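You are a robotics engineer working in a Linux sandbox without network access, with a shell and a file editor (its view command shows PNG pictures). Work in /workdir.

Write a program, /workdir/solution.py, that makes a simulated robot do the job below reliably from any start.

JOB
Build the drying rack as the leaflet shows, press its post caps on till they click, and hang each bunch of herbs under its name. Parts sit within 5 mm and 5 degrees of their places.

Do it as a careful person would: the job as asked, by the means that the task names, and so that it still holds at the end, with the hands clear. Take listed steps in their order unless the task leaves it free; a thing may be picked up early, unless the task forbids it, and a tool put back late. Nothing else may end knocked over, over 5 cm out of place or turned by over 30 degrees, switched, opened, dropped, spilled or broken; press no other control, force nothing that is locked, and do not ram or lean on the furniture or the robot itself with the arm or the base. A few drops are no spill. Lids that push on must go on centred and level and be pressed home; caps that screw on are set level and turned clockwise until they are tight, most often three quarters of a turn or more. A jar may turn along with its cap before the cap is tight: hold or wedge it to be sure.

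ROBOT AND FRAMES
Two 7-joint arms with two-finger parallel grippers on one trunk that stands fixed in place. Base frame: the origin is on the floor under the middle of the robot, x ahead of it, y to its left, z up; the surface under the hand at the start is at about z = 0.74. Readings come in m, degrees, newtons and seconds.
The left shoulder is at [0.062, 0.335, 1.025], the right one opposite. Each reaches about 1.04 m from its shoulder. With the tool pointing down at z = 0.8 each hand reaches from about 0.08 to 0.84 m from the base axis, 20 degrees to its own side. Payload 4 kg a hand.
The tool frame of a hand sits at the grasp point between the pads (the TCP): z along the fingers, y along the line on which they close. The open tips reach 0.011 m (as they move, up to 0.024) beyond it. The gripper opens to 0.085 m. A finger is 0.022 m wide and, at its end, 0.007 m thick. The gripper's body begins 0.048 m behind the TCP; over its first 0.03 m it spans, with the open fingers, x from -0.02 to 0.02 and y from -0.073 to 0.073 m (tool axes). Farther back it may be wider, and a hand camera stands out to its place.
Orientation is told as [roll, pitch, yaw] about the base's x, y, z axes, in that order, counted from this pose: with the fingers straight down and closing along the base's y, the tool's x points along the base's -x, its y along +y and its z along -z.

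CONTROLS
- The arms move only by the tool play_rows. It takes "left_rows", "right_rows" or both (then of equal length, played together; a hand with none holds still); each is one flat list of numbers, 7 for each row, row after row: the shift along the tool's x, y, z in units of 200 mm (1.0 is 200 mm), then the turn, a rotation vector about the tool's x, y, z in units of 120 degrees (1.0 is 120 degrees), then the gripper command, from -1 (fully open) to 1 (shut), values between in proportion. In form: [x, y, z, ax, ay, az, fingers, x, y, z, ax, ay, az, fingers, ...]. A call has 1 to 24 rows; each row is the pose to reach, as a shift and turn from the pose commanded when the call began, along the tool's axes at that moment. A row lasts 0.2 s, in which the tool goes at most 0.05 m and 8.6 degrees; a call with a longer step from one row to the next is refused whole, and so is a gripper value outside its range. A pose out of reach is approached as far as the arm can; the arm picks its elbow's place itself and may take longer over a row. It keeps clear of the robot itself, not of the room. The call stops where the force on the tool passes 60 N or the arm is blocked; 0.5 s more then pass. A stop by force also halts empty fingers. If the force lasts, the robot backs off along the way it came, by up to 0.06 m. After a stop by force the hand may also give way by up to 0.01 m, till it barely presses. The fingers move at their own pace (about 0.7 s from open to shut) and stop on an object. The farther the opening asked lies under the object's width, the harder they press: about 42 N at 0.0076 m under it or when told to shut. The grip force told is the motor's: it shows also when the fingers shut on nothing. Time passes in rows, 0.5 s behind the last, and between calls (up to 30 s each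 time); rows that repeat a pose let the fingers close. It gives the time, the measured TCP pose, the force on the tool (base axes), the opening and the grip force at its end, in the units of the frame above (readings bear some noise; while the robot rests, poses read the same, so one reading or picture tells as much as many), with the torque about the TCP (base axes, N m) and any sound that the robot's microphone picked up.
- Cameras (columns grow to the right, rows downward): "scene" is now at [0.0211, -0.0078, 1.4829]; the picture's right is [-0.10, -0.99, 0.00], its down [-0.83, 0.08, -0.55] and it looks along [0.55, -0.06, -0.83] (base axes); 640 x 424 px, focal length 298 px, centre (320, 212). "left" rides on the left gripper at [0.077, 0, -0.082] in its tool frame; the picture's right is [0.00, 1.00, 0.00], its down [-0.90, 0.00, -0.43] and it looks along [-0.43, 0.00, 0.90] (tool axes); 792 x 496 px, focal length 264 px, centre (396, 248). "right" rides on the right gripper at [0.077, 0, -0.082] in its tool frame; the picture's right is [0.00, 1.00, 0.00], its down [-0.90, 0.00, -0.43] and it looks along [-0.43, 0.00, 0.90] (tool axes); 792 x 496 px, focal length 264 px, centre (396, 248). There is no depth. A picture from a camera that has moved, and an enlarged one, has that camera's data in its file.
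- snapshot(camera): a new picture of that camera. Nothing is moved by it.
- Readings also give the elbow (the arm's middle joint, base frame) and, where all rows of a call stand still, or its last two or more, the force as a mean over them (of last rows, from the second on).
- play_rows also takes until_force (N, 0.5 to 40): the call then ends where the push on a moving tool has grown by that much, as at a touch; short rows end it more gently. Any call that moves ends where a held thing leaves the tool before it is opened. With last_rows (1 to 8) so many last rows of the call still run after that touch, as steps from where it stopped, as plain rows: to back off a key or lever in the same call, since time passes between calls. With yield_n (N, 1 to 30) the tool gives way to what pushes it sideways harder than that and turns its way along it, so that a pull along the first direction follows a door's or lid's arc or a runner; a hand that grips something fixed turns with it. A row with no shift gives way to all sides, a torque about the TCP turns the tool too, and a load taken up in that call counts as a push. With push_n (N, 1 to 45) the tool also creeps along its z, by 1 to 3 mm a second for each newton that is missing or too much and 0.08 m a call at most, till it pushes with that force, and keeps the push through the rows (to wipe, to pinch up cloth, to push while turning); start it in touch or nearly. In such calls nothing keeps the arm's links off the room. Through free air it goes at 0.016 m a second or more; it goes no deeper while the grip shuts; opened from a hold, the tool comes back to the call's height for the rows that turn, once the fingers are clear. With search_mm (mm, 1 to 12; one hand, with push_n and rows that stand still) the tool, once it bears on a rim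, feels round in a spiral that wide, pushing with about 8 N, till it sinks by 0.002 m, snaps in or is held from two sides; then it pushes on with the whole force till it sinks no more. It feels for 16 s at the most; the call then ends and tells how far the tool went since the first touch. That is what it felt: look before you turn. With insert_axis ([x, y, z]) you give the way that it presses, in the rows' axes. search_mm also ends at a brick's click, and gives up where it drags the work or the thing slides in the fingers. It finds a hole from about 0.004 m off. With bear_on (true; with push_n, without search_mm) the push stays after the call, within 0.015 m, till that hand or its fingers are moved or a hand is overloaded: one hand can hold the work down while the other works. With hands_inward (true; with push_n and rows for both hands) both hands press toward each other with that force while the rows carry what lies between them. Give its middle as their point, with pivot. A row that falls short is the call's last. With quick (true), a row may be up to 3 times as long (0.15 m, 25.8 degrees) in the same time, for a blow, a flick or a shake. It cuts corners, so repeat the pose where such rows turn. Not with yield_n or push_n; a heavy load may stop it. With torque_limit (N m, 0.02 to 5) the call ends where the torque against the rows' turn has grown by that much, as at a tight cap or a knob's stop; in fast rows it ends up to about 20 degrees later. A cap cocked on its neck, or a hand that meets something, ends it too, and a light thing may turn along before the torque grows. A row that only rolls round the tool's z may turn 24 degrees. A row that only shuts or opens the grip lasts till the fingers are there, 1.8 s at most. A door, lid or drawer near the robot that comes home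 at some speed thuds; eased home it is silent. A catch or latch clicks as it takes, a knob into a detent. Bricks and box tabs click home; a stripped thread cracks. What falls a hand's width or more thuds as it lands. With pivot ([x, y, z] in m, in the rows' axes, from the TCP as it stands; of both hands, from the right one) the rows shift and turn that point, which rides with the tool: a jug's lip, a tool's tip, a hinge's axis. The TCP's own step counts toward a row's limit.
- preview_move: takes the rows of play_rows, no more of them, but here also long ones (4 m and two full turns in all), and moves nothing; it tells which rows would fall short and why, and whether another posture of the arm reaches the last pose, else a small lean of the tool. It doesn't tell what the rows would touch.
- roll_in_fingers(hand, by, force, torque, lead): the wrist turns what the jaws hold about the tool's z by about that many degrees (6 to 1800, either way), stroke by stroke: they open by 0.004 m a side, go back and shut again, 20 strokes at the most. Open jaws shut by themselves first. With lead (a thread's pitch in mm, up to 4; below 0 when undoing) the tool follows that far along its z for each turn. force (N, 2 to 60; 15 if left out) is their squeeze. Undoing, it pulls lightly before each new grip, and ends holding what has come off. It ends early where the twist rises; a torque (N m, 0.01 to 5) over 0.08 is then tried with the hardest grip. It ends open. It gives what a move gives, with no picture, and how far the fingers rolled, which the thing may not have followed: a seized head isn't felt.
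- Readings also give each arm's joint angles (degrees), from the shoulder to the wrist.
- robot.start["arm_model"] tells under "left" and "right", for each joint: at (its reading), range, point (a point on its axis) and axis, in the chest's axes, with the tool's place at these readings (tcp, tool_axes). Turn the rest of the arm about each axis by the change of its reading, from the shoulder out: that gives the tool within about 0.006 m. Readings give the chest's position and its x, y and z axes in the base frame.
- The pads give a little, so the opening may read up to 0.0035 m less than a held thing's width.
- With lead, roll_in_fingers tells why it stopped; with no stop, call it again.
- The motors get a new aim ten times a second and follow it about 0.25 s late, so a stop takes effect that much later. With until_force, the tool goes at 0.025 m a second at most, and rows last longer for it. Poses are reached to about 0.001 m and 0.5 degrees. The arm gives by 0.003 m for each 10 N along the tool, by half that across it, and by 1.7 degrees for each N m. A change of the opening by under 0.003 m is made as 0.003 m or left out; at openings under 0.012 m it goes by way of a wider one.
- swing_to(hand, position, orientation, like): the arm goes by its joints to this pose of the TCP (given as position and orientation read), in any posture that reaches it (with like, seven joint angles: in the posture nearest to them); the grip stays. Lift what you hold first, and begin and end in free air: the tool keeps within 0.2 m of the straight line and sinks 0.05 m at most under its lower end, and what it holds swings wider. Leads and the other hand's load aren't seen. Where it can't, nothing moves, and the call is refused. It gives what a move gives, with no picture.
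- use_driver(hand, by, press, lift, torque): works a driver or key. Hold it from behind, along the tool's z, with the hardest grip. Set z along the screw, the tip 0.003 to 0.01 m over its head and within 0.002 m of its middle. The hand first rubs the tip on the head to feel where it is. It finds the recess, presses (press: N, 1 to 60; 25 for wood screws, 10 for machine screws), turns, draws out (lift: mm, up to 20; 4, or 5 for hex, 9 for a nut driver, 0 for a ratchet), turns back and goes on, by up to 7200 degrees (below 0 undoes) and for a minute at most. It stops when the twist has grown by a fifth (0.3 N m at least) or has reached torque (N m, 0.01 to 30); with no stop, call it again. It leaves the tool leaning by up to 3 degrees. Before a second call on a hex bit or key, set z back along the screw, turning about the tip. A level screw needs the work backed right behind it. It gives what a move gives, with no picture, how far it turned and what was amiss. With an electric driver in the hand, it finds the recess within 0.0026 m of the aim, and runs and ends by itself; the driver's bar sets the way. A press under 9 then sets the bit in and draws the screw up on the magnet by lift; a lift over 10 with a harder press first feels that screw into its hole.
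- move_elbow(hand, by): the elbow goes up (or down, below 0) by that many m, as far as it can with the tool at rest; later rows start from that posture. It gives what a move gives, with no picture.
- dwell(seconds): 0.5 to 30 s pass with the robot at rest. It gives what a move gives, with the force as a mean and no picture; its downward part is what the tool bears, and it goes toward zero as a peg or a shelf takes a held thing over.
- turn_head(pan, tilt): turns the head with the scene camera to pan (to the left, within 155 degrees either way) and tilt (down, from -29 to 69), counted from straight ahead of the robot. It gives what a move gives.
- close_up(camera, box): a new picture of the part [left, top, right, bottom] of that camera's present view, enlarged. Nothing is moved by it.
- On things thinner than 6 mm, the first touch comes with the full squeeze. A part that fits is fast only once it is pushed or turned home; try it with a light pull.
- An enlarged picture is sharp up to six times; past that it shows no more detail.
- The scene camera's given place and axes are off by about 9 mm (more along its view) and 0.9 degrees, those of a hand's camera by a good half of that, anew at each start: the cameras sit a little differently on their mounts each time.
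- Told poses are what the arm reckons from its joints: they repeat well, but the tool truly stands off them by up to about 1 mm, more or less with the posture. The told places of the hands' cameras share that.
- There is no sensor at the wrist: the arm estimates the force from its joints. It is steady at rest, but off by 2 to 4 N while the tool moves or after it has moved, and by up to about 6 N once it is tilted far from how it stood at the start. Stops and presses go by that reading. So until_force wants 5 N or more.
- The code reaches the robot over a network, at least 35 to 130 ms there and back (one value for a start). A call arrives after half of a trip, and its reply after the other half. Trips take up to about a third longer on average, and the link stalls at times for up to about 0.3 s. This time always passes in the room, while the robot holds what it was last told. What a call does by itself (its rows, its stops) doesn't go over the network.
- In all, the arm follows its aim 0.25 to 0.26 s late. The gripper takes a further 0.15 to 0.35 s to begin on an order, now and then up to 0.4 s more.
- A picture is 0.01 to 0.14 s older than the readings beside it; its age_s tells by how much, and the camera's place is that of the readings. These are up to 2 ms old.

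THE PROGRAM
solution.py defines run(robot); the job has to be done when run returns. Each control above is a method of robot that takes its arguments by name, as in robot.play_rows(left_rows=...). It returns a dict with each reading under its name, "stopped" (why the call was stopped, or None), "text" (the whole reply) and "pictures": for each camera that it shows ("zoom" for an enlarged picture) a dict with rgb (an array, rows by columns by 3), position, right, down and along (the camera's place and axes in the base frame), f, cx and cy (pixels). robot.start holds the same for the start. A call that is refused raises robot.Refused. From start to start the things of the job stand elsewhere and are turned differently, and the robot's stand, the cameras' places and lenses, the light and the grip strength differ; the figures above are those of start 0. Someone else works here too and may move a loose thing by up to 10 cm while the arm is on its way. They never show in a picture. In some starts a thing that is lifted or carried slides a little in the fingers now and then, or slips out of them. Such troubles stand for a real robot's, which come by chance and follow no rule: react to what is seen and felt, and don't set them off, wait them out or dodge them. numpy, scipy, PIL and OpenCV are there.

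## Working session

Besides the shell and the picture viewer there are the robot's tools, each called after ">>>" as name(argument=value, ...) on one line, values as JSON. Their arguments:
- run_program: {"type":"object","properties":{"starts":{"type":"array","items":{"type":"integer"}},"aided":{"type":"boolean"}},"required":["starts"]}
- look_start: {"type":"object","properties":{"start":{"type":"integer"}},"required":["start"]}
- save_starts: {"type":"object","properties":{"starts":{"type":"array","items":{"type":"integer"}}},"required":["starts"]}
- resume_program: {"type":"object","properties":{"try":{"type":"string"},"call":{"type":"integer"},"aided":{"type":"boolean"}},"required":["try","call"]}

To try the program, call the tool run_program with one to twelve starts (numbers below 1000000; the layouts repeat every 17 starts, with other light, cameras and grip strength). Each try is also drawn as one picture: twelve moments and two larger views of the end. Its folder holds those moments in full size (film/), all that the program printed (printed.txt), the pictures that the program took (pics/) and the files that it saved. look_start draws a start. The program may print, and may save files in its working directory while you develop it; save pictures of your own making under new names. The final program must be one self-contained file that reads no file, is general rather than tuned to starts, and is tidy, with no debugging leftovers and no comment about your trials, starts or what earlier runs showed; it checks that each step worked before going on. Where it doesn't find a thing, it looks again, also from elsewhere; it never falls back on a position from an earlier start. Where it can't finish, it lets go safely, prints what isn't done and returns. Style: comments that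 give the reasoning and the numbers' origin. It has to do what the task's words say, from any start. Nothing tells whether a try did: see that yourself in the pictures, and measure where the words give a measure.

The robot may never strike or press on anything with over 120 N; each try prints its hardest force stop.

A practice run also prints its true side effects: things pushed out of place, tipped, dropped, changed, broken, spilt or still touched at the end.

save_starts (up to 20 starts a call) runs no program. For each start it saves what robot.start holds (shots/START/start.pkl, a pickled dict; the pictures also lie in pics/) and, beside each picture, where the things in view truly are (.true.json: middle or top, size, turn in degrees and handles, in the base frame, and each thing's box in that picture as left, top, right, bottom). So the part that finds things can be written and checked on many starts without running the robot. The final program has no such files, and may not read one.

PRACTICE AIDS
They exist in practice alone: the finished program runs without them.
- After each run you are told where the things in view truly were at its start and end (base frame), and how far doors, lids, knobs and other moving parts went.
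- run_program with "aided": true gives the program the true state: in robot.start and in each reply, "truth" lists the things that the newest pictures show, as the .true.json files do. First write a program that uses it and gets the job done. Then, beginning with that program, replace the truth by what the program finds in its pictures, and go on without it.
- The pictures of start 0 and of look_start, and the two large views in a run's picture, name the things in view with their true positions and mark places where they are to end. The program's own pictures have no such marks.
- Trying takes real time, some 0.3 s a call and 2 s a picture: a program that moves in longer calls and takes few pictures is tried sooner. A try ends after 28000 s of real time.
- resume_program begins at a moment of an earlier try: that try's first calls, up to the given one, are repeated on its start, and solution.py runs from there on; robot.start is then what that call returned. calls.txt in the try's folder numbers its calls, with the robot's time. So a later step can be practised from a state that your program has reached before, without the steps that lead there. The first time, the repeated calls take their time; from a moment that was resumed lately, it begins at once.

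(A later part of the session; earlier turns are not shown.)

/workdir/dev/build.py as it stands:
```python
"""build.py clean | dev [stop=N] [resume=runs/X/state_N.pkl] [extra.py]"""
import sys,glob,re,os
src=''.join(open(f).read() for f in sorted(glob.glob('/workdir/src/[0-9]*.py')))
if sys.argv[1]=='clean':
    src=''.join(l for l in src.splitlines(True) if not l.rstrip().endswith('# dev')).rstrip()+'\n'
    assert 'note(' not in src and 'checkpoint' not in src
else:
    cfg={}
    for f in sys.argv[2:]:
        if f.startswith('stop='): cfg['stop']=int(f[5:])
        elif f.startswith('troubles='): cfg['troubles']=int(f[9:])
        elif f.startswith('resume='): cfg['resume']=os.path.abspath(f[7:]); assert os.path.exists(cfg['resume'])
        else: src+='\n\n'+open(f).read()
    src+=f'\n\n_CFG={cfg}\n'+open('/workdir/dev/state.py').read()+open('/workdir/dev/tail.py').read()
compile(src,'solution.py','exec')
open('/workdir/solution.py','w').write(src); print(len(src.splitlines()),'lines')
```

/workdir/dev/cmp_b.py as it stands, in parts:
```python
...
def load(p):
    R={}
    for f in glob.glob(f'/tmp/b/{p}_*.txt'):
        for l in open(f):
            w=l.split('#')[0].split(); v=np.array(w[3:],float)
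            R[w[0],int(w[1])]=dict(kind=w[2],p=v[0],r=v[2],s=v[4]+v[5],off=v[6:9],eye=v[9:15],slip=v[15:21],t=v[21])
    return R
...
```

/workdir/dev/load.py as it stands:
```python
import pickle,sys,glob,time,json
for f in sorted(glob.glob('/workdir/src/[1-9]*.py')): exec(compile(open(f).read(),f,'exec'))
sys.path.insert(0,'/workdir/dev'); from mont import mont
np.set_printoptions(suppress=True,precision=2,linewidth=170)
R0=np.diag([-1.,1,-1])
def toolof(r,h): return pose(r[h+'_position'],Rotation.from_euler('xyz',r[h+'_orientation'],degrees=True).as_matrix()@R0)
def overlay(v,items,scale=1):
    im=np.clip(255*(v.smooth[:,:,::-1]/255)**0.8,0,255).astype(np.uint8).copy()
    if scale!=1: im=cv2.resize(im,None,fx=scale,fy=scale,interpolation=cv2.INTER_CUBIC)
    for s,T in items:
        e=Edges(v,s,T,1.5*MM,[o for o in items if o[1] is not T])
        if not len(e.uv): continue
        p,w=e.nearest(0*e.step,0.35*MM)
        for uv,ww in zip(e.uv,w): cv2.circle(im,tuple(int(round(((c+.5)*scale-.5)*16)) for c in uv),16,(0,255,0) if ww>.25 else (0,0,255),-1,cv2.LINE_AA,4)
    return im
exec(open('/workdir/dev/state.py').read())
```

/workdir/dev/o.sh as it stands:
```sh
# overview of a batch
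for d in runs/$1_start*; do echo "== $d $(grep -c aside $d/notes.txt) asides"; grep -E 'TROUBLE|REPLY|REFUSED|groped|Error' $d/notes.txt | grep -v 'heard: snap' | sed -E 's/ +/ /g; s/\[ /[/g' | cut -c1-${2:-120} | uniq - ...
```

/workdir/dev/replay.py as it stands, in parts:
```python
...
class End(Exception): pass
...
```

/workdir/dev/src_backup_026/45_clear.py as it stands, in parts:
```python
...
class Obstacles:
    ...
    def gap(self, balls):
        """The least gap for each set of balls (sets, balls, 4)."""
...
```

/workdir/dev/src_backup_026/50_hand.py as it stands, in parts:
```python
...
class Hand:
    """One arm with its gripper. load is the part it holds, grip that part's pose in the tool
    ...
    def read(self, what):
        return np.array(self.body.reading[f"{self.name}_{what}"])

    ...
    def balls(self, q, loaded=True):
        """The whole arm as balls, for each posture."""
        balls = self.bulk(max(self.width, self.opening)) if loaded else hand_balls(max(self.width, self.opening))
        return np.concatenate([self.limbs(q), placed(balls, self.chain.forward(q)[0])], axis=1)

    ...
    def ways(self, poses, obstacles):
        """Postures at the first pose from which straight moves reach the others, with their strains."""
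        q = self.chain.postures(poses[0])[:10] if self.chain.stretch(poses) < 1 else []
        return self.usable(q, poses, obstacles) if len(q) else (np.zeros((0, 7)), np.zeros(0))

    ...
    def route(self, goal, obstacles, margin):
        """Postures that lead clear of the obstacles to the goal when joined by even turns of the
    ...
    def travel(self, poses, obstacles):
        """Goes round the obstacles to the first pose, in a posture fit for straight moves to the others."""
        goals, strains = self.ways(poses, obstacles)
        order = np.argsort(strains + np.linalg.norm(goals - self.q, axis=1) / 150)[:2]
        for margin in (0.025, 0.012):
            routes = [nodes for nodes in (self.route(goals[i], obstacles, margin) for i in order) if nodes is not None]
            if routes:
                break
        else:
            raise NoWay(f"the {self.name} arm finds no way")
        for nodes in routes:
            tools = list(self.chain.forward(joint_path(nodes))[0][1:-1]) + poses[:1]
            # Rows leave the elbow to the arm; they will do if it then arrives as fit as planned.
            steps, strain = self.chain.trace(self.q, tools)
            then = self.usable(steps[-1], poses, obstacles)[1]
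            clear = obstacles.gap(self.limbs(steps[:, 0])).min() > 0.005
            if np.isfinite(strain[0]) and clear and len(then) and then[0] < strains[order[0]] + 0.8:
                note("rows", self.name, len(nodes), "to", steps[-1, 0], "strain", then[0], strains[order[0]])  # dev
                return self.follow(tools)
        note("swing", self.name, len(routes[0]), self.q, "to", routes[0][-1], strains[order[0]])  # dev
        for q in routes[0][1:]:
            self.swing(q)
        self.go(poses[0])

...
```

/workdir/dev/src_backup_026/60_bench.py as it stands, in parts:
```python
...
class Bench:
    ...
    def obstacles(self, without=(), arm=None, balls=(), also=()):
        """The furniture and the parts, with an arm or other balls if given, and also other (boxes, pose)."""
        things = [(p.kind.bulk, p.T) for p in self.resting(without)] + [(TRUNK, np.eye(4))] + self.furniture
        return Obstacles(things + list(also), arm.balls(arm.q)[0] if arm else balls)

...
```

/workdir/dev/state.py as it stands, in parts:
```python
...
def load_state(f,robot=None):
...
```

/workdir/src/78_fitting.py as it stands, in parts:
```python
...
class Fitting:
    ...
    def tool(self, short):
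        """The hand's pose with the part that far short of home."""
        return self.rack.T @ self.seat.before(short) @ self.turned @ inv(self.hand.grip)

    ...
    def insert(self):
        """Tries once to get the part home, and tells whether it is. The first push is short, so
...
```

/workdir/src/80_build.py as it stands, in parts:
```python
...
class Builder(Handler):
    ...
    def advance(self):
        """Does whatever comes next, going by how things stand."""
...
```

```bash
cd /workdir && timeout 570 python3 dev/t_m.py runs/026_start72 466 720 2>&1 | cut -c1-170; sleep 100; cat /tmp/sim.txt | grep -v aside
```

```text
    136.9 196.6
026_start72 474 bunch 2 F part 0.85 142 rack 0.78 623 score 197 slip [-2.3 -0.4  2.9 -0.6 -1.3  0.2] eye [ 0.8  0.8 -0.6] off [ 0.4 57.9  5.8] 17.4 
026_start72 478 bunch 2 meas part 0.91 151 rack 0.85 666 score 262 slip [-0.2 -0.4  0.3 -0.3 -0.1  0. ] eye [ 1.   0.8 -0.6] off [-0.4 32.9  1.5] 9.5 
026_start72 482 bunch 2 push part 0.87 148 rack 0.88 712 score 286 slip [-0.1 -0.5  0.1 -0.   0.  -0. ] eye [ 1.2  0.6 -0.5] off [ 0.5 12.9  2.3] 4.1 
026_start72 485 bunch 2 push part 0.81 125 rack 0.88 725 score 287 slip [ 0.  -0.1  0.1 -0.4  0.4 -0.1] eye [ 1.2  0.6 -0.4] off [ 0.7 -0.1  2.7] 4.0 
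    251.4 257.0
026_start72 505 bunch 2 F part 0.8 100 rack 0.91 610 score 257 slip [-0.8 -0.3  0.6 -1.4  1.5 -0.8] eye [ 3.1 -0.7  0.8] off [ 0.1 62.8  0.1] 17.6 
026_start72 508 bunch 2 meas part 0.9 101 rack 0.95 625 score 289 slip [-0.1 -0.3 -0.3 -0.1 -0.  -0.5] eye [ 2.7 -0.6  0.9] off [-0.2 31.6 -0.4] 8.7 
026_start72 512 bunch 2 push part 0.84 91 rack 0.95 613 score 273 slip [ 0.   0.   0.  -0.2 -0.1 -0.3] eye [ 2.8 -0.9  0.9] off [-0.3 12.3  0.4] 3.9 
026_start72 515 bunch 2 push part 0.83 86 rack 0.95 617 score 276 slip [ 0.1  0.3 -0.1  0.3  0.2 -0. ] eye [ 2.9 -0.8  0.7] off [-0.7 -0.5  0.3] 3.8 
    282.8 286.0
    286.0 292.5
026_start72 539 bunch 2 F part 0.87 138 rack 0.82 901 score 293 slip [-3.  -1.   3.9  0.4 -2.   0.9] eye [ 2.2 -0.5 -0.3] off [-0.1 55.7  4.9] 28.9 
026_start72 542 bunch 2 meas part 0.93 147 rack 0.87 1029 score 398 slip [ 0.2 -0.3  0.1 -0.1  0.2  0.1] eye [ 2.1 -0.4  0.1] off [ 0.3 32.4  0.4] 9.8 
026_start72 547 bunch 2 push part 0.86 147 rack 0.9 1115 score 443 slip [-0.1 -0.3  0.3  0.2  0.3 -0. ] eye [ 2.1 -0.6  0.2] off [ 0.7 11.9  0.5] 4.7 
026_start72 550 bunch 2 push part 0.85 131 rack 0.93 1137 score 471 slip [ 0.2 -0.4  0.1 -0.2  0.3 -0. ] eye [ 2.  -0.7  0.2] off [0.4 0.6 0.4] 4.7 
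    248.8 251.9
    251.9 255.1
026_start72 575 bunch 2 F part 0.83 128 rack 0.8 862 score 255 slip [-1.3 -0.6  3.   0.4  0.5 -0.1] eye [ 0.2  1.6 -1.2] off [ 0.1 58.1  2. ] 28.0 
026_start72 578 bunch 2 meas part 0.85 144 rack 0.85 852 score 262 slip [-0.4 -0.4  0.3 -0.5 -0.3  0.6] eye [ 0.2  1.5 -1.3] off [ 0.5 30.3 -3.1] 9.5 
026_start72 582 bunch 2 push part 0.86 133 rack 0.88 877 score 292 slip [-0.7 -0.7 -0.3  1.2 -1.1  0.3] eye [ 0.3  1.4 -1.3] off [ 0.9 10.4 -2.3] 4.4 
026_start72 585 bunch 2 push part 0.91 117 rack 0.89 998 score 357 slip [-0.6 -0.6 -0.5  0.3 -0.5  0.2] eye [ 0.2  1.4 -1.3] off [ 0.5 -0.2 -2.5] 4.2 
    209.8 244.8
026_start72 623 bunch 2 F part 0.87 101 rack 0.88 612 score 245 slip [-3.4 -0.1  0.6 -0.6  4.5 -0.7] eye [0.5 0.5 0.5] off [-4.6 54.8 -1.9] 16.9 
026_start72 627 bunch 2 meas part 0.79 105 rack 0.91 591 score 255 slip [ 0.7  0.2 -1.1  1.5 -0.3  0.3] eye [0.7 0.4 0.6] off [-5.6 32.2 -0.1] 8.4 
026_start72 632 bunch 2 push part 0.81 93 rack 0.88 617 score 261 slip [ 0.8  0.1 -1.5 -1.4  0.  -0.3] eye [0.5 0.4 0.6] off [-0.9 12.1  0.1] 4.0 
026_start72 635 bunch 2 push part 0.85 87 rack 0.91 626 score 274 slip [ 0.6 -0.2 -1.5 -0.1  1.   0.1] eye [-0.   0.5  0.6] off [-1.1  1.9  0.4] 3.5 
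    129.8 159.5
    159.5 163.9
026_start72 677 bunch 2 F part 0.88 128 rack 0.67 766 score 168 slip [-2.2  0.1  0.1 -1.8 -0.6  0.3] eye [ 1.2  1.7 -1.4] off [-5.3 59.8  0.6] 25.5 
026_start72 681 bunch 2 meas part 0.88 140 rack 0.75 819 score 229 slip [-1.3  0.2 -0.7  0.5 -0.1  0. ] eye [ 0.9  1.8 -1.6] off [-6.2 33.2  1.2] 9.1 
    236.8 241.5
    241.5 244.6
026_start72 685 bunch 2 aim part 0.83 139 rack 0.79 833 score 244 slip [-1.1  0.2 -1.1 -0.4 -0.2 -0.1] eye [ 0.4  2.4 -1.8] off [-6.2 25.  -0.1] 25.9 
026_start72 689 bunch 2 aim part 0.88 146 rack 0.77 845 score 250 slip [-1.1 -0.2 -1.4  0.1 -0.2  0.2] eye [ 0.5  2.6 -1.9] off [-4.9 26.8 -1.8] 9.1 
026_start72 694 bunch 2 push part 0.84 147 rack 0.8 796 score 252 slip [-1.2 -0.1 -1.1 -0.1 -0.3 -0.1] eye [ 0.4  2.5 -1.6] off [-3.5 20.8 -2.4] 3.9 
026_start72 697 bunch 2 reac part 0.87 143 rack 0.77 852 score 233 slip [-0.9 -0.1 -1.1  0.4  0.2 -0.1] eye [ 0.3  2.6 -1.7] off [-4.4 31.3 -2.9] 9.5 
026_start72 703 bunch 2 meas part 0.86 142 rack 0.77 848 score 243 slip [-0.7  0.2 -1.1  0.3 -0.1  0. ] eye [ 0.1  2.8 -1.7] off [ 0.1 33.4  0.1] 9.5 
026_start72 709 bunch 2 aim part 0.86 145 rack 0.79 876 score 260 slip [-0.8 -0.  -0.8 -0.4  0.3  0.1] eye [ 0.2  2.8 -1.9] off [-0.  25.3 -0.7] 9.5 
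    254.9 259.0
026_start72 712 bunch 2 aim part 0.84 145 rack 0.78 879 score 258 slip [-0.9  0.1 -1.1 -0.2 -0.1  0.1] eye [ 0.2  3.1 -1.3] off [ 0.3 24.5 -0.5] 18.1 
026_start72 715 bunch 2 push part 0.81 136 rack 0.82 839 score 270 slip [-1.  -0.1 -1.4  0.4 -0.6 -0.3] eye [ 0.2  3.2 -1.3] off [ 0.5 11.9  0.1] 4.1 
026_start72 718 bunch 2 push part 0.85 120 rack 0.82 727 score 240 slip [-1.   0.1 -1.2  0.1 -0.3 -0. ] eye [-0.   3.2 -1.3] off [ 0.3 -0.1  0.8] 3.9 
== runs/023_start34/state_59.pkl OK 39 s
== runs/025_start52/state_29.pkl OK 37 s
   
== runs/023_start36/state_76.pkl OK 45 s
== runs/019_start3/state_64.pkl OK 38 s
== runs/025_start55/state_55.pkl OK 59 s
== runs/023_start39/state_49.pkl OK 59 s
== runs/023_start40/state_29.pkl OK 50 s
     (strained) right [ 27.2   46.49  39.51  91.56 -23.93  75.12  22.87]
== runs/025_start58/state_51.pkl OK 42 s
== runs/023_start42/state_28.pkl OK 35 s
== runs/025_start60/state_44.pkl OK 32 s
== runs/025_start61/state_49.pkl OK 38 s
     (strained) right [-42.5   32.84 -27.01 125.47 128.82   7.35  69.71]
== runs/025_start62/state_59.pkl OK 24 s
   
```

```bash
cd /workdir && tail -4 /tmp/sim.txt; cat > /tmp/nw.py <<'EOF'
exec(open('/workdir/dev/replay.py').read())
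import traceback
B=load_state(sys.argv[1]); 
class R:
    class Refused(Exception): pass
    def __getattr__(s,n): raise End(n)
B.body.robot=R()
_t=Hand.travel
def travel(s,poses,obstacles):
    goals,strains=s.ways(poses,obstacles)
    print(s.name,'from',s.q,s.tool[:3,3],'to',poses[0][:3,3],poses[0][:3,2],'load',s.load and s.load.kind.name)
    for g,st in zip(goals,strains): print('  goal',g,round(st,2),'gaps',obstacles.gap(s.balls(np.array([s.q,g]))), [s.route(g,obstacles,m) is not None for m in (0.025,0.012)])
    return _t(s,poses,obstacles)
Hand.travel=travel
try: B.advance()
except (Trouble,End): traceback.print_exc(limit=-3)
EOF
python3 /tmp/nw.py runs/026_start71/state_501.pkl; python3 /tmp/nw.py runs/026_start82/state_602.pkl
```

```text
   aside rail 5 4.79 [ 0.5  -0.02  0.75]
   aside key 1 3.77 [ 0.51 -0.53  0.74]
   aside key 1 4.07 [ 0.51 -0.58  0.74]
   TROUBLE the right arm finds no way
aside bunch 5 4.79 [ 0.61 -0.3   0.76]
right from [ 2.7 60.4  3.  48.3 -2.8 71.2  4.1] [ 0.72 -0.31  0.82] to [ 0.62 -0.31  0.82] [ 0. -0. -1.] load bunch
  goal [  5.97  46.87   7.51  78.66  -6.6   54.86 -22.7 ] 0.2 gaps [0.04 0.04] [True, True]
  goal [ -1.85  47.26  -6.82  78.25   6.22  54.82 -32.08] 0.21 gaps [0.04 0.04] [True, True]
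  goal [ -9.59  49.17 -21.54  77.84  19.53  56.6  -41.61] 0.25 gaps [0.04 0.04] [True, True]
  goal [ 15.97  48.54  26.15  79.19 -22.97  57.49 -10.84] 0.26 gaps [0.04 0.04] [True, True]
  goal [-16.1   52.31 -35.02  77.5   31.74  59.97 -49.97] 0.34 gaps [0.04 0.04] [True, True]
  goal [ -17.42   53.2   -38.1    77.51 -145.48  -60.93  128.11] 1.37 gaps [0.04 0.04] [True, True]
  goal [ 23.77  52.07  42.03  79.58 -36.57  62.22  -1.43] 0.39 gaps [0.04 0.04] [True, True]
  goal [-21.14  56.32 -47.03  77.25  42.53  64.49 -56.86] 0.47 gaps [0.04 0.04] [True, True]
  goal [-25.9   62.69 -61.54  77.02  55.32  71.99 -64.09] 0.71 gaps [0.04 0.04] [True, True]
  goal [-29.4   80.54 -92.35  76.98 -98.62 -94.4  106.21] 2.62 gaps [0.04 0.04] [True, True]
rows right 2 to [  7.05  46.93   9.48  78.72  -8.35  55.   -21.42] strain 0.21 0.2
aside bunch 5 4.83 [ 0.55 -0.16  0.76]
right from [  4.   59.7 -29.1  57.5  31.5  62.4 -37.1] [ 0.71 -0.16  0.82] to [ 0.54 -0.16  0.82] [-0.13  0.01 -0.99] load bunch
  goal [ 11.08  45.93 -12.76  82.89   7.1   58.93 150.5 ] 0.19 gaps [0.04 0.01] [True, True]
  goal [  3.78  48.24 -26.26  82.53  18.35  60.6  141.78] 0.25 gaps [0.04 0.01] [True, True]
  goal [ -4.46  53.29 -43.49  82.14  33.04  65.21 130.83] 0.4 gaps [0.04 0.01] [True, True]
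  goal [  -4.59   53.4   -43.89   82.21 -146.64  -65.3   -49.48] 1.4 gaps [0.04 0.01] [True, True]
  goal [ 38.39  48.69  36.02  84.18 148.65 -64.92   0.54] 1.43 gaps [0.04 0.01] [True, True]
  goal [  -9.82   59.3   -57.63   81.99 -134.84  -71.34  -57.66] 1.6 gaps [0.04 0.01] [True, True]
  goal [ -9.83  59.32 -57.6   81.89  45.15  71.38 122.43] 0.6 gaps [0.04 0.01] [True, True]
  goal [ 45.08  53.04  50.16  84.47 137.92 -70.48   8.43] 1.77 gaps [0.04 0.01] [True, True]
  goal [ 21.    44.91   4.69  83.39  -7.01  58.95 161.62] 0.9 gaps [0.04 0.01] [True, True]
  goal [   2.7    48.73  -28.48   82.53 -159.8   -60.99  -39.7 ] 1.94 gaps [0.04 0.01] [True, True]
rows right 3 to [-12.8   65.09 -68.43  81.79  54.33  77.71 116.64] strain 0.83 0.25Traceback (most recent call last):
  File "/workdir/src/50_hand.py", line 158, in move
    stopped = self.body.call(control, **arguments)["stopped"]
              ~~~~~~~~~~~~~~^^^^^^^^^^^^^^^^^^^^^^
  File "/workdir/src/50_hand.py", line 35, in call
    reply = getattr(self.robot, control)(**arguments)
            ~~~~~~~^^^^^^^^^^^^^^^^^^^^^
  File "/tmp/nw.py", line 6, in __getattr__
    def __getattr__(s,n): raise End(n)
                          ^^^^^^^^^^^^
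End: play_rows
Traceback (most recent call last):
  File "/workdir/src/50_hand.py", line 158, in move
    stopped = self.body.call(control, **arguments)["stopped"]
              ~~~~~~~~~~~~~~^^^^^^^^^^^^^^^^^^^^^^
  File "/workdir/src/50_hand.py", line 35, in call
    reply = getattr(self.robot, control)(**arguments)
            ~~~~~~~^^^^^^^^^^^^^^^^^^^^^
  File "/tmp/nw.py", line 6, in __getattr__
    def __getattr__(s,n): raise End(n)
                          ^^^^^^^^^^^^
End: play_rows
```

```bash
cd /workdir && sed -i 's/^try: B.advance()/for h in B.hands:\n    if h.load: h.load.fittings=0\ntry: B.advance()/' /tmp/nw.py; python3 /tmp/nw.py runs/026_start71/state_501.pkl 2>&1 | head -30; python3 /tmp/nw.py runs/026_start82/state_602.pkl 2>&1 | head -30
```

```text
Traceback (most recent call last):
  File "/workdir/src/70_handling.py", line 38, in travel
    hand.travel(poses, self.bench.obstacles(arm=hand.other))
    ~~~~~~~~~~~^^^^^^^^^^^^^^^^^^^^^^^^^^^^^^^^^^^^^^^^^^^^^
  File "/tmp/nw.py", line 13, in travel
    return _t(s,poses,obstacles)
  File "/workdir/src/50_hand.py", line 301, in travel
    raise NoWay(f"the {self.name} arm finds no way")
NoWay: the right arm finds no way
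right from [ 2.7 60.4  3.  48.3 -2.8 71.2  4.1] [ 0.72 -0.31  0.82] to [0.56 0.07 0.96] [ 0.98 -0.19 -0.04] load bunch
  goal [ 57.76  58.52 -15.02  94.37 -73.63 -92.75  29.49] 2.06 gaps [0.04 0.03] [True, True]
  goal [  57.7    58.55  -15.16   94.24  106.42   92.83 -150.36] 1.06 gaps [0.04 0.03] [False, False]
  goal [  65.17   57.17   -3.01   94.57  100.64   84.44 -152.35] 1.21 gaps [0.04 0.03] [False, False]
  goal [ 68.76  56.99   2.76  94.86 -81.95 -80.44  26.87] 2.27 gaps [0.04 0.02] [False, True]
  goal [  50.24   61.5   -27.88   93.91  113.29  101.74 -147.17] 1.44 gaps [0.04 0.03] [False, False]
  goal [  49.94   61.65  -28.36   94.02  -66.42 -102.1    32.86] 2.47 gaps [0.04 0.03] [True, True]
Traceback (most recent call last):
  File "/workdir/src/70_handling.py", line 38, in travel
    hand.travel(poses, self.bench.obstacles(arm=hand.other))
    ~~~~~~~~~~~^^^^^^^^^^^^^^^^^^^^^^^^^^^^^^^^^^^^^^^^^^^^^
  File "/tmp/nw.py", line 13, in travel
    return _t(s,poses,obstacles)
  File "/workdir/src/50_hand.py", line 301, in travel
    raise NoWay(f"the {self.name} arm finds no way")
NoWay: the right arm finds no way
right from [  4.   59.7 -29.1  57.5  31.5  62.4 -37.1] [ 0.71 -0.16  0.82] to [0.51 0.   0.96] [ 0.99 -0.11  0.09] load bunch
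  goal [ 69.17  57.78   0.45 115.83 -74.83 -93.12   7.19] 2.33 gaps [0.04 0.01] [False, False]
  goal [  59.92   59.    -12.4   115.47  -70.64 -103.3    10.34] 2.75 gaps [0.04 0.02] [False, False]
  goal [  58.85   59.27  -13.98  115.33  109.93  104.53 -169.1 ] 3.63 gaps [0.04 0.02] [False, True]
```

```bash
cd /workdir && python3 - <<'EOF'
import sys
sys.path.insert(0,'/workdir/dev'); from ed import sub, cut
f='50_hand.py'
sub(f,'''        order = np.argsort(strains + np.linalg.norm(goals - self.q, axis=1) / 150)[:2]
        for margin in (0.025, 0.012):
''','''        ranking = np.argsort(strains + np.linalg.norm(goals - self.q, axis=1) / 150)
        for order, margin in itertools.product((ranking[:2], ranking[2:6]), (0.025, 0.012)):
''')
EOF
python3 /tmp/nw.py runs/026_start71/state_501.pkl 2>&1 | tail -8 | cut -c1-150; python3 dev/build.py dev troubles=12; cp -r src dev/src_backup_027
```

```text
              ~~~~~~~~~~~~~~^^^^^^^^^^^^^^^^^^^^^^
  File "/workdir/src/50_hand.py", line 35, in call
    reply = getattr(self.robot, control)(**arguments)
            ~~~~~~~^^^^^^^^^^^^^^^^^^^^^
  File "/tmp/nw.py", line 6, in __getattr__
    def __getattr__(s,n): raise End(n)
                          ^^^^^^^^^^^^
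End: swing_to
2671 lines
```

>>> run_program(starts=[105,103,111,112,113,104,108,110])

```text
start 105: the program ran to its end; ended at 1305 s after 663 calls; force stops 0; side effects: none; picture: runs/027_start105/film.png
truly, at the start (base frame, m): rack base middle [0.664, -0.047, 0.757], turned -93.0 degrees; rack post middle [0.371, -0.065, 0.75], turned 90.0 degrees; drying screen middle [0.537, 0.189, 0.748], turned -3.0 degrees; wooden key middle [0.585, -0.451, 0.746], turned 104.0 degrees; wooden key middle [0.486, -0.57, 0.746], turned 142.0 degrees; rack post middle [0.421, -0.037, 0.75], turned 89.0 degrees; drying screen middle [0.629, 0.324, 0.748], turned 1.0 degrees; wooden key middle [0.636, -0.586, 0.746], turned -19.0 degrees; wooden key middle [0.387, -0.496, 0.746], turned 96.0 degrees; lavender bunch middle [0.628, -0.331, 0.752], turned -88.0 degrees; marigold bunch middle [0.444, -0.268, 0.752], turned -85.0 degrees; mint bunch middle [0.641, -0.397, 0.752], turned -88.0 degrees; rose bunch middle [0.492, -0.395, 0.752], turned -85.0 degrees; chamomile bunch middle [0.689, -0.244, 0.752], turned -91.0 degrees; cornflower bunch middle [0.473, -0.336, 0.752], turned -89.0 degrees; peg rail middle [0.517, -0.076, 0.749], turned -91.0 degrees
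truly, at the end (base frame, m): rack base middle [0.623, -0.048, 0.757], turned -89.0 degrees; rack post middle [0.626, -0.183, 0.879], turned 91.0 degrees; drying screen middle [0.623, -0.048, 0.852], turned -89.0 degrees; wooden key middle [0.621, -0.184, 0.838], turned -88.0 degrees; wooden key middle [0.614, 0.087, 0.796], turned -89.0 degrees; rack post middle [0.619, 0.087, 0.879], turned 91.0 degrees; drying screen middle [0.623, -0.049, 0.81], turned -89.0 degrees; wooden key middle [0.615, 0.087, 0.838], turned -89.0 degrees; wooden key middle [0.621, -0.184, 0.796], turned -88.0 degrees; lavender bunch middle [0.591, 0.048, 0.94], turned -89.0 degrees; marigold bunch middle [0.592, 0.009, 0.94], turned -89.0 degrees; mint bunch middle [0.593, -0.03, 0.94], turned -89.0 degrees; rose bunch middle [0.594, -0.069, 0.94], turned -89.0 degrees; chamomile bunch middle [0.596, -0.108, 0.94], turned -89.0 degrees; cornflower bunch middle [0.595, -0.147, 0.94], turned -89.0 degrees; peg rail middle [0.603, -0.049, 0.994], turned -89.0 degrees
The rack is built and the herbs are hung.
real 1454 cpu 255 calls 663 {'t': 1304.6, 'pics': 242, 'base': 0}

start 103: the program ran to its end; ended at 1002 s after 529 calls; force stops 0; side effects: none; picture: runs/027_start103/film.png
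truly, at the start (base frame, m): rack base middle [0.574, -0.055, 0.757], turned -98.0 degrees; rack post middle [0.28, -0.065, 0.75], turned 92.0 degrees; drying screen middle [0.418, 0.188, 0.748], turned 0.0 degrees; wooden key middle [0.343, -0.523, 0.746], turned -57.0 degrees; wooden key middle [0.601, -0.583, 0.746], turned -46.0 degrees; rack post middle [0.339, -0.03, 0.75], turned 83.0 degrees; drying screen middle [0.453, 0.351, 0.748], turned -3.0 degrees; wooden key middle [0.527, -0.503, 0.746], turned 166.0 degrees; wooden key middle [0.647, -0.469, 0.746], turned -157.0 degrees; lavender bunch middle [0.532, -0.322, 0.752], turned -84.0 degrees; marigold bunch middle [0.354, -0.268, 0.752], turned -88.0 degrees; mint bunch middle [0.552, -0.396, 0.752], turned -87.0 degrees; rose bunch middle [0.374, -0.429, 0.752], turned -57.0 degrees; chamomile bunch middle [0.495, -0.258, 0.752], turned -93.0 degrees; cornflower bunch middle [0.34, -0.337, 0.752], turned -92.0 degrees; peg rail middle [0.424, -0.048, 0.749], turned -94.0 degrees
truly, at the end (base frame, m): rack base middle [0.574, -0.055, 0.757], turned -98.0 degrees; rack post middle [0.554, -0.188, 0.879], turned 82.0 degrees; drying screen middle [0.574, -0.054, 0.852], turned -99.0 degrees; wooden key middle [0.55, -0.188, 0.838], turned -98.0 degrees; wooden key middle [0.589, 0.08, 0.838], turned -98.0 degrees; rack post middle [0.593, 0.079, 0.879], turned -98.0 degrees; drying screen middle [0.573, -0.054, 0.81], turned -98.0 degrees; wooden key middle [0.589, 0.08, 0.796], turned -98.0 degrees; wooden key middle [0.55, -0.187, 0.796], turned -98.0 degrees; lavender bunch middle [0.532, -0.322, 0.752], turned -84.0 degrees; marigold bunch middle [0.354, -0.268, 0.752], turned -88.0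 degrees; mint bunch middle [0.552, -0.396, 0.752], turned -87.0 degrees; rose bunch middle [0.374, -0.429, 0.752], turned -57.0 degrees; chamomile bunch middle [0.495, -0.258, 0.752], turned -93.0 degrees; cornflower bunch middle [0.34, -0.337, 0.752], turned -92.0 degrees; peg rail middle [0.555, -0.052, 0.994], turned -98.0 degrees
real 1104 cpu 203 calls 529 {'t': 1001.3, 'pics': 186, 'base': 0, 'troubles': 13}

start 111: the program ran to its end; ended at 1324 s after 695 calls; force stops 0; side effects: none; picture: runs/027_start111/film.png
truly, at the start (base frame, m): rack base middle [0.711, 0.079, 0.757], turned -3.0 degrees; rack post middle [0.341, 0.03, 0.75], turned 87.0 degrees; drying screen middle [0.47, 0.237, 0.748], turned -4.0 degrees; wooden key middle [0.517, -0.452, 0.746], turned 164.0 degrees; wooden key middle [0.365, -0.48, 0.746], turned 140.0 degrees; rack post middle [0.391, 0.006, 0.75], turned 88.0 degrees; drying screen middle [0.483, 0.356, 0.748], turned 0.0 degrees; wooden key middle [0.363, -0.411, 0.746], turned -98.0 degrees; wooden key middle [0.618, -0.415, 0.746], turned -70.0 degrees; lavender bunch middle [0.568, -0.263, 0.752], turned -90.0 degrees; marigold bunch middle [0.445, -0.193, 0.752], turned -89.0 degrees; mint bunch middle [0.571, -0.337, 0.752], turned -91.0 degrees; rose bunch middle [0.384, -0.341, 0.752], turned -98.0 degrees; chamomile bunch middle [0.601, -0.183, 0.752], turned -109.0 degrees; cornflower bunch middle [0.404, -0.261, 0.752], turned -100.0 degrees; peg rail middle [0.483, 0.013, 0.749], turned -91.0 degrees
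truly, at the end (base frame, m): rack base middle [0.642, 0.008, 0.757], turned -83.0 degrees; rack post middle [0.659, -0.126, 0.879], turned 97.0 degrees; drying screen middle [0.642, 0.009, 0.81], turned -83.0 degrees; wooden key middle [0.62, 0.141, 0.796], turned -83.0 degrees; wooden key middle [0.654, -0.127, 0.796], turned -84.0 degrees; rack post middle [0.624, 0.141, 0.879], turned 97.0 degrees; drying screen middle [0.642, 0.008, 0.852], turned -83.0 degrees; wooden key middle [0.654, -0.127, 0.838], turned -83.0 degrees; wooden key middle [0.62, 0.141, 0.838], turned -84.0 degrees; lavender bunch middle [0.601, 0.1, 0.94], turned -82.0 degrees; marigold bunch middle [0.606, 0.062, 0.94], turned -82.0 degrees; mint bunch middle [0.611, 0.023, 0.94], turned -83.0 degrees; rose bunch middle [0.616, -0.016, 0.94], turned -83.0 degrees; chamomile bunch middle [0.621, -0.054, 0.94], turned -83.0 degrees; cornflower bunch middle [0.627, -0.093, 0.94], turned -83.0 degrees; peg rail middle [0.623, 0.005, 0.994], turned -83.0 degrees
The rack is built and the herbs are hung.
real 1539 cpu 285 calls 695 {'t': 1324.3, 'pics': 252, 'base': 0, 'troubles': 1}

start 112: the program ran to its end; ended at 1277 s after 662 calls; force stops 0; side effects: none; picture: runs/027_start112/film.png
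truly, at the start (base frame, m): rack base middle [0.705, -0.02, 0.757], turned 166.0 degrees; rack post middle [0.339, -0.08, 0.75], turned 94.0 degrees; drying screen middle [0.478, 0.171, 0.748], turned 5.0 degrees; wooden key middle [0.39, -0.575, 0.746], turned 140.0 degrees; wooden key middle [0.362, -0.451, 0.746], turned -45.0 degrees; rack post middle [0.391, -0.038, 0.75], turned 93.0 degrees; drying screen middle [0.525, 0.305, 0.748], turned -2.0 degrees; wooden key middle [0.6, -0.481, 0.746], turned -96.0 degrees; wooden key middle [0.492, -0.499, 0.746], turned 34.0 degrees; lavender bunch middle [0.603, -0.326, 0.752], turned -80.0 degrees; marigold bunch middle [0.415, -0.262, 0.752], turned -102.0 degrees; mint bunch middle [0.67, -0.413, 0.752], turned -76.0 degrees; rose bunch middle [0.488, -0.389, 0.752], turned -92.0 degrees; chamomile bunch middle [0.599, -0.248, 0.752], turned -88.0 degrees; cornflower bunch middle [0.416, -0.332, 0.752], turned -83.0 degrees; peg rail middle [0.582, -0.159, 0.749], turned 0.0 degrees
truly, at the end (base frame, m): rack base middle [0.626, 0.041, 0.757], turned -95.0 degrees; rack post middle [0.614, -0.094, 0.879], turned 85.0 degrees; drying screen middle [0.627, 0.041, 0.81], turned -95.0 degrees; wooden key middle [0.632, 0.175, 0.796], turned -95.0 degrees; wooden key middle [0.61, -0.094, 0.838], turned -94.0 degrees; rack post middle [0.637, 0.175, 0.879], turned 85.0 degrees; drying screen middle [0.626, 0.04, 0.852], turned -95.0 degrees; wooden key middle [0.61, -0.094, 0.796], turned -94.0 degrees; wooden key middle [0.632, 0.175, 0.838], turned -94.0 degrees; lavender bunch middle [0.604, 0.14, 0.94], turned -95.0 degrees; marigold bunch middle [0.603, 0.101, 0.94], turned -95.0 degrees; mint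 bunch middle [0.6, 0.062, 0.94], turned -95.0 degrees; rose bunch middle [0.596, 0.023, 0.94], turned -95.0 degrees; chamomile bunch middle [0.592, -0.016, 0.94], turned -95.0 degrees; cornflower bunch middle [0.59, -0.054, 0.94], turned -95.0 degrees; peg rail middle [0.607, 0.042, 0.994], turned -95.0 degrees
The rack is built and the herbs are hung.
real 1464 cpu 273 calls 662 {'t': 1276.8, 'pics': 247, 'base': 0, 'troubles': 2}

start 113: the program ran to its end; ended at 1364 s after 693 calls; force stops 0; side effects: none; picture: runs/027_start113/film.png
truly, at the start (base frame, m): rack base middle [0.734, -0.001, 0.757], turned -14.0 degrees; rack post middle [0.361, -0.019, 0.75], turned 92.0 degrees; drying screen middle [0.484, 0.183, 0.748], turned 2.0 degrees; wooden key middle [0.355, -0.547, 0.746], turned 40.0 degrees; wooden key middle [0.561, -0.563, 0.746], turned -30.0 degrees; rack post middle [0.403, -0.05, 0.75], turned 90.0 degrees; drying screen middle [0.504, 0.307, 0.748], turned -1.0 degrees; wooden key middle [0.634, -0.52, 0.746], turned -176.0 degrees; wooden key middle [0.456, -0.519, 0.746], turned 134.0 degrees; lavender bunch middle [0.637, -0.328, 0.752], turned -90.0 degrees; marigold bunch middle [0.425, -0.25, 0.752], turned -91.0 degrees; mint bunch middle [0.644, -0.419, 0.752], turned -85.0 degrees; rose bunch middle [0.439, -0.371, 0.752], turned -89.0 degrees; chamomile bunch middle [0.657, -0.199, 0.752], turned -122.0 degrees; cornflower bunch middle [0.422, -0.314, 0.752], turned -88.0 degrees; peg rail middle [0.492, -0.041, 0.749], turned 80.0 degrees
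truly, at the end (base frame, m): rack base middle [0.637, 0.036, 0.757], turned -84.0 degrees; rack post middle [0.623, 0.17, 0.879], turned 96.0 degrees; drying screen middle [0.638, 0.037, 0.81], turned 96.0 degrees; wooden key middle [0.618, 0.17, 0.838], turned -84.0 degrees; wooden key middle [0.647, -0.099, 0.838], turned -84.0 degrees; rack post middle [0.652, -0.098, 0.879], turned 96.0 degrees; drying screen middle [0.638, 0.037, 0.852], turned -84.0 degrees; wooden key middle [0.618, 0.17, 0.796], turned -83.0 degrees; wooden key middle [0.647, -0.099, 0.796], turned -84.0 degrees; lavender bunch middle [0.598, 0.13, 0.94], turned -84.0 degrees; marigold bunch middle [0.603, 0.092, 0.94], turned -84.0 degrees; mint bunch middle [0.607, 0.053, 0.94], turned -83.0 degrees; rose bunch middle [0.611, 0.014, 0.94], turned -85.0 degrees; chamomile bunch middle [0.615, -0.025, 0.94], turned -84.0 degrees; cornflower bunch middle [0.619, -0.063, 0.94], turned -84.0 degrees; peg rail middle [0.618, 0.034, 0.994], turned -84.0 degrees
The rack is built and the herbs are hung.
real 1586 cpu 290 calls 693 {'t': 1363.8, 'pics': 253, 'base': 0}

start 104: the program ran to its end; ended at 1362 s after 681 calls; force stops 0; side effects: none; picture: runs/027_start104/film.png
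truly, at the start (base frame, m): rack base middle [0.672, 0.048, 0.757], turned -90.0 degrees; rack post middle [0.382, 0.009, 0.75], turned 90.0 degrees; drying screen middle [0.532, 0.289, 0.748], turned 2.0 degrees; wooden key middle [0.752, -0.463, 0.746], turned 46.0 degrees; wooden key middle [0.623, -0.397, 0.746], turned -63.0 degrees; rack post middle [0.456, 0.082, 0.75], turned 90.0 degrees; drying screen middle [0.55, 0.408, 0.748], turned -1.0 degrees; wooden key middle [0.512, -0.456, 0.746], turned -27.0 degrees; wooden key middle [0.444, -0.369, 0.746], turned -5.0 degrees; lavender bunch middle [0.624, -0.222, 0.752], turned -86.0 degrees; marigold bunch middle [0.458, -0.167, 0.752], turned -87.0 degrees; mint bunch middle [0.67, -0.298, 0.752], turned -69.0 degrees; rose bunch middle [0.476, -0.297, 0.752], turned -95.0 degrees; chamomile bunch middle [0.625, -0.156, 0.752], turned -91.0 degrees; cornflower bunch middle [0.469, -0.224, 0.752], turned -88.0 degrees; peg rail middle [0.54, 0.031, 0.749], turned -96.0 degrees
truly, at the end (base frame, m): rack base middle [0.632, 0.038, 0.757], turned -91.0 degrees; rack post middle [0.629, -0.097, 0.879], turned 89.0 degrees; drying screen middle [0.633, 0.039, 0.81], turned -91.0 degrees; wooden key middle [0.624, -0.097, 0.838], turned -91.0 degrees; wooden key middle [0.63, 0.173, 0.838], turned -91.0 degrees; rack post middle [0.634, 0.173, 0.879], turned 89.0 degrees; drying screen middle [0.632, 0.038, 0.852], turned 89.0 degrees; wooden key middle [0.624, -0.097, 0.796], turned -91.0 degrees; wooden key middle [0.63, 0.174, 0.796], turned -91.0 degrees; lavender bunch middle [0.605, 0.137, 0.94], turned -91.0 degrees; marigold bunch middle [0.605, 0.098, 0.94], turned -91.0 degrees; mint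 bunch middle [0.604, 0.059, 0.94], turned -91.0 degrees; rose bunch middle [0.603, 0.02, 0.94], turned -92.0 degrees; chamomile bunch middle [0.602, -0.019, 0.94], turned -91.0 degrees; cornflower bunch middle [0.601, -0.058, 0.94], turned -92.0 degrees; peg rail middle [0.613, 0.039, 0.994], turned -91.0 degrees
The rack is built and the herbs are hung.
real 1610 cpu 284 calls 681 {'t': 1362.4, 'pics': 246, 'base': 0}

start 108: the program ran to its end; ended at 1284 s after 670 calls; force stops 0; side effects: none; picture: runs/027_start108/film.png
truly, at the start (base frame, m): rack base middle [0.616, -0.056, 0.757], turned -102.0 degrees; rack post middle [0.324, -0.044, 0.75], turned 89.0 degrees; drying screen middle [0.553, 0.183, 0.748], turned -1.0 degrees; wooden key middle [0.36, -0.526, 0.746], turned -131.0 degrees; wooden key middle [0.458, -0.489, 0.746], turned -179.0 degrees; rack post middle [0.406, -0.038, 0.75], turned 82.0 degrees; drying screen middle [0.706, 0.331, 0.748], turned -8.0 degrees; wooden key middle [0.497, -0.585, 0.746], turned -139.0 degrees; wooden key middle [0.565, -0.538, 0.746], turned -8.0 degrees; lavender bunch middle [0.63, -0.332, 0.752], turned -89.0 degrees; marigold bunch middle [0.447, -0.25, 0.752], turned -90.0 degrees; mint bunch middle [0.564, -0.423, 0.752], turned -118.0 degrees; rose bunch middle [0.391, -0.4, 0.752], turned -75.0 degrees; chamomile bunch middle [0.639, -0.275, 0.752], turned -92.0 degrees; cornflower bunch middle [0.4, -0.303, 0.752], turned -86.0 degrees; peg rail middle [0.481, -0.05, 0.749], turned -90.0 degrees
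truly, at the end (base frame, m): rack base middle [0.617, -0.056, 0.757], turned -102.0 degrees; rack post middle [0.588, -0.188, 0.879], turned 78.0 degrees; drying screen middle [0.616, -0.055, 0.81], turned -102.0 degrees; wooden key middle [0.584, -0.186, 0.838], turned -102.0 degrees; wooden key middle [0.641, 0.078, 0.796], turned -102.0 degrees; rack post middle [0.645, 0.076, 0.879], turned 78.0 degrees; drying screen middle [0.618, -0.055, 0.852], turned -102.0 degrees; wooden key middle [0.584, -0.187, 0.796], turned -102.0 degrees; wooden key middle [0.641, 0.078, 0.838], turned -101.0 degrees; lavender bunch middle [0.61, 0.046, 0.94], turned -102.0 degrees; marigold bunch middle [0.602, 0.008, 0.94], turned -102.0 degrees; mint bunch middle [0.595, -0.03, 0.94], turned -102.0 degrees; rose bunch middle [0.585, -0.068, 0.94], turned -103.0 degrees; chamomile bunch middle [0.577, -0.106, 0.94], turned -103.0 degrees; cornflower bunch middle [0.568, -0.144, 0.94], turned -102.0 degrees; peg rail middle [0.599, -0.051, 0.994], turned -102.0 degrees
The rack is built and the herbs are hung.
real 1488 cpu 286 calls 670 {'t': 1284.0, 'pics': 250, 'base': 0}

start 110: the program ran to its end; ended at 1149 s after 539 calls; force stops 0; side effects: none; picture: runs/027_start110/film.png
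truly, at the start (base frame, m): rack base middle [0.577, 0.044, 0.757], turned -96.0 degrees; rack post middle [0.295, 0.066, 0.75], turned 99.0 degrees; drying screen middle [0.524, 0.283, 0.748], turned -1.0 degrees; wooden key middle [0.329, -0.485, 0.746], turned -154.0 degrees; wooden key middle [0.272, -0.163, 0.746], turned 53.0 degrees; rack post middle [0.353, 0.05, 0.75], turned 90.0 degrees; drying screen middle [0.458, 0.448, 0.748], turned -2.0 degrees; wooden key middle [0.383, -0.415, 0.746], turned -101.0 degrees; wooden key middle [0.565, -0.378, 0.746], turned -110.0 degrees; lavender bunch middle [0.582, -0.22, 0.752], turned -85.0 degrees; marigold bunch middle [0.386, -0.161, 0.752], turned -90.0 degrees; mint bunch middle [0.565, -0.284, 0.752], turned -80.0 degrees; rose bunch middle [0.376, -0.287, 0.752], turned -79.0 degrees; chamomile bunch middle [0.549, -0.166, 0.752], turned -91.0 degrees; cornflower bunch middle [0.385, -0.219, 0.752], turned -90.0 degrees; peg rail middle [0.428, 0.034, 0.749], turned -93.0 degrees
truly, at the end (base frame, m): rack base middle [0.585, 0.044, 0.757], turned -96.0 degrees; rack post middle [0.57, -0.09, 0.879], turned 84.0 degrees; drying screen middle [0.586, 0.043, 0.852], turned -96.0 degrees; wooden key middle [0.565, -0.089, 0.796], turned -96.0 degrees; wooden key middle [0.596, 0.179, 0.838], turned -97.0 degrees; rack post middle [0.6, 0.178, 0.879], turned 84.0 degrees; drying screen middle [0.585, 0.045, 0.81], turned -96.0 degrees; wooden key middle [0.565, -0.089, 0.838], turned -96.0 degrees; wooden key middle [0.596, 0.179, 0.796], turned -97.0 degrees; lavender bunch middle [0.582, -0.22, 0.752], turned -85.0 degrees; marigold bunch middle [0.386, -0.161, 0.752], turned -90.0 degrees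; mint bunch middle [0.565, -0.284, 0.752], turned -80.0 degrees; rose bunch middle [0.376, -0.287, 0.752], turned -79.0 degrees; chamomile bunch middle [0.549, -0.166, 0.752], turned -91.0 degrees; cornflower bunch middle [0.385, -0.219, 0.752], turned -90.0 degrees; peg rail middle [0.428, 0.034, 0.749], turned -93.0 degrees
real 1241 cpu 241 calls 539 {'t': 1148.4, 'pics': 198, 'base': 0, 'troubles': 13}
```

```bash
cd /workdir; bash dev/o.sh 027 220; wc -l src/*
```

```text
== runs/027_start103 0 asides
1 [225 466s] TROUBLE the key is not where it lay
1 [237 489s] REPLY stopped in row 8 (right hand): the held thing left the tool; the commanded pose is now the measured one
1 [237 489s] TROUBLE the key slipped out of the right hand
1 [468 900s] REPLY stopped in row 5 (left hand): the held thing left the tool; the commanded pose is now the measured one
1 [468 900s] TROUBLE the cap slipped out of the left hand
10 [474 910s] TROUBLE the cap is not where it lay
== runs/027_start104 4 asides
== runs/027_start105 2 asides
== runs/027_start108 1 asides
== runs/027_start110 1 asides
1 [69 175s] TROUBLE the rack has been moved
3 [102 242s] TROUBLE the key is not where it lay
2 [182 422s] TROUBLE the rack has been moved
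2 [266 595s] TROUBLE the key is not where it lay
1 [432 917s] TROUBLE the rack has been moved
1 [483 1022s] TROUBLE the upper screen did not stay in its place
3 [503 1068s] TROUBLE not found: screen
== runs/027_start111 2 asides
1 [79 181s] TROUBLE the post is not where it lay
== runs/027_start112 2 asides
1 [39 94s] REPLY stopped in row 6 (left hand): the held thing left the tool; the commanded pose is now the measured one
1 [39 94s] TROUBLE the rail slipped out of the left hand
1 [234 474s] TROUBLE the key is not where it lay
== runs/027_start113 1 asides
    79 src/10_geom.py
   122 src/20_shape.py
   168 src/25_parts.py
   229 src/30_fit.py
   237 src/35_find.py
   115 src/40_kin.py
    52 src/45_clear.py
   344 src/50_hand.py
   102 src/55_holds.py
   179 src/60_bench.py
   285 src/70_handling.py
    51 src/75_site.py
    99 src/76_rack.py
   200 src/78_fitting.py
   320 src/80_build.py
  2582 total
```

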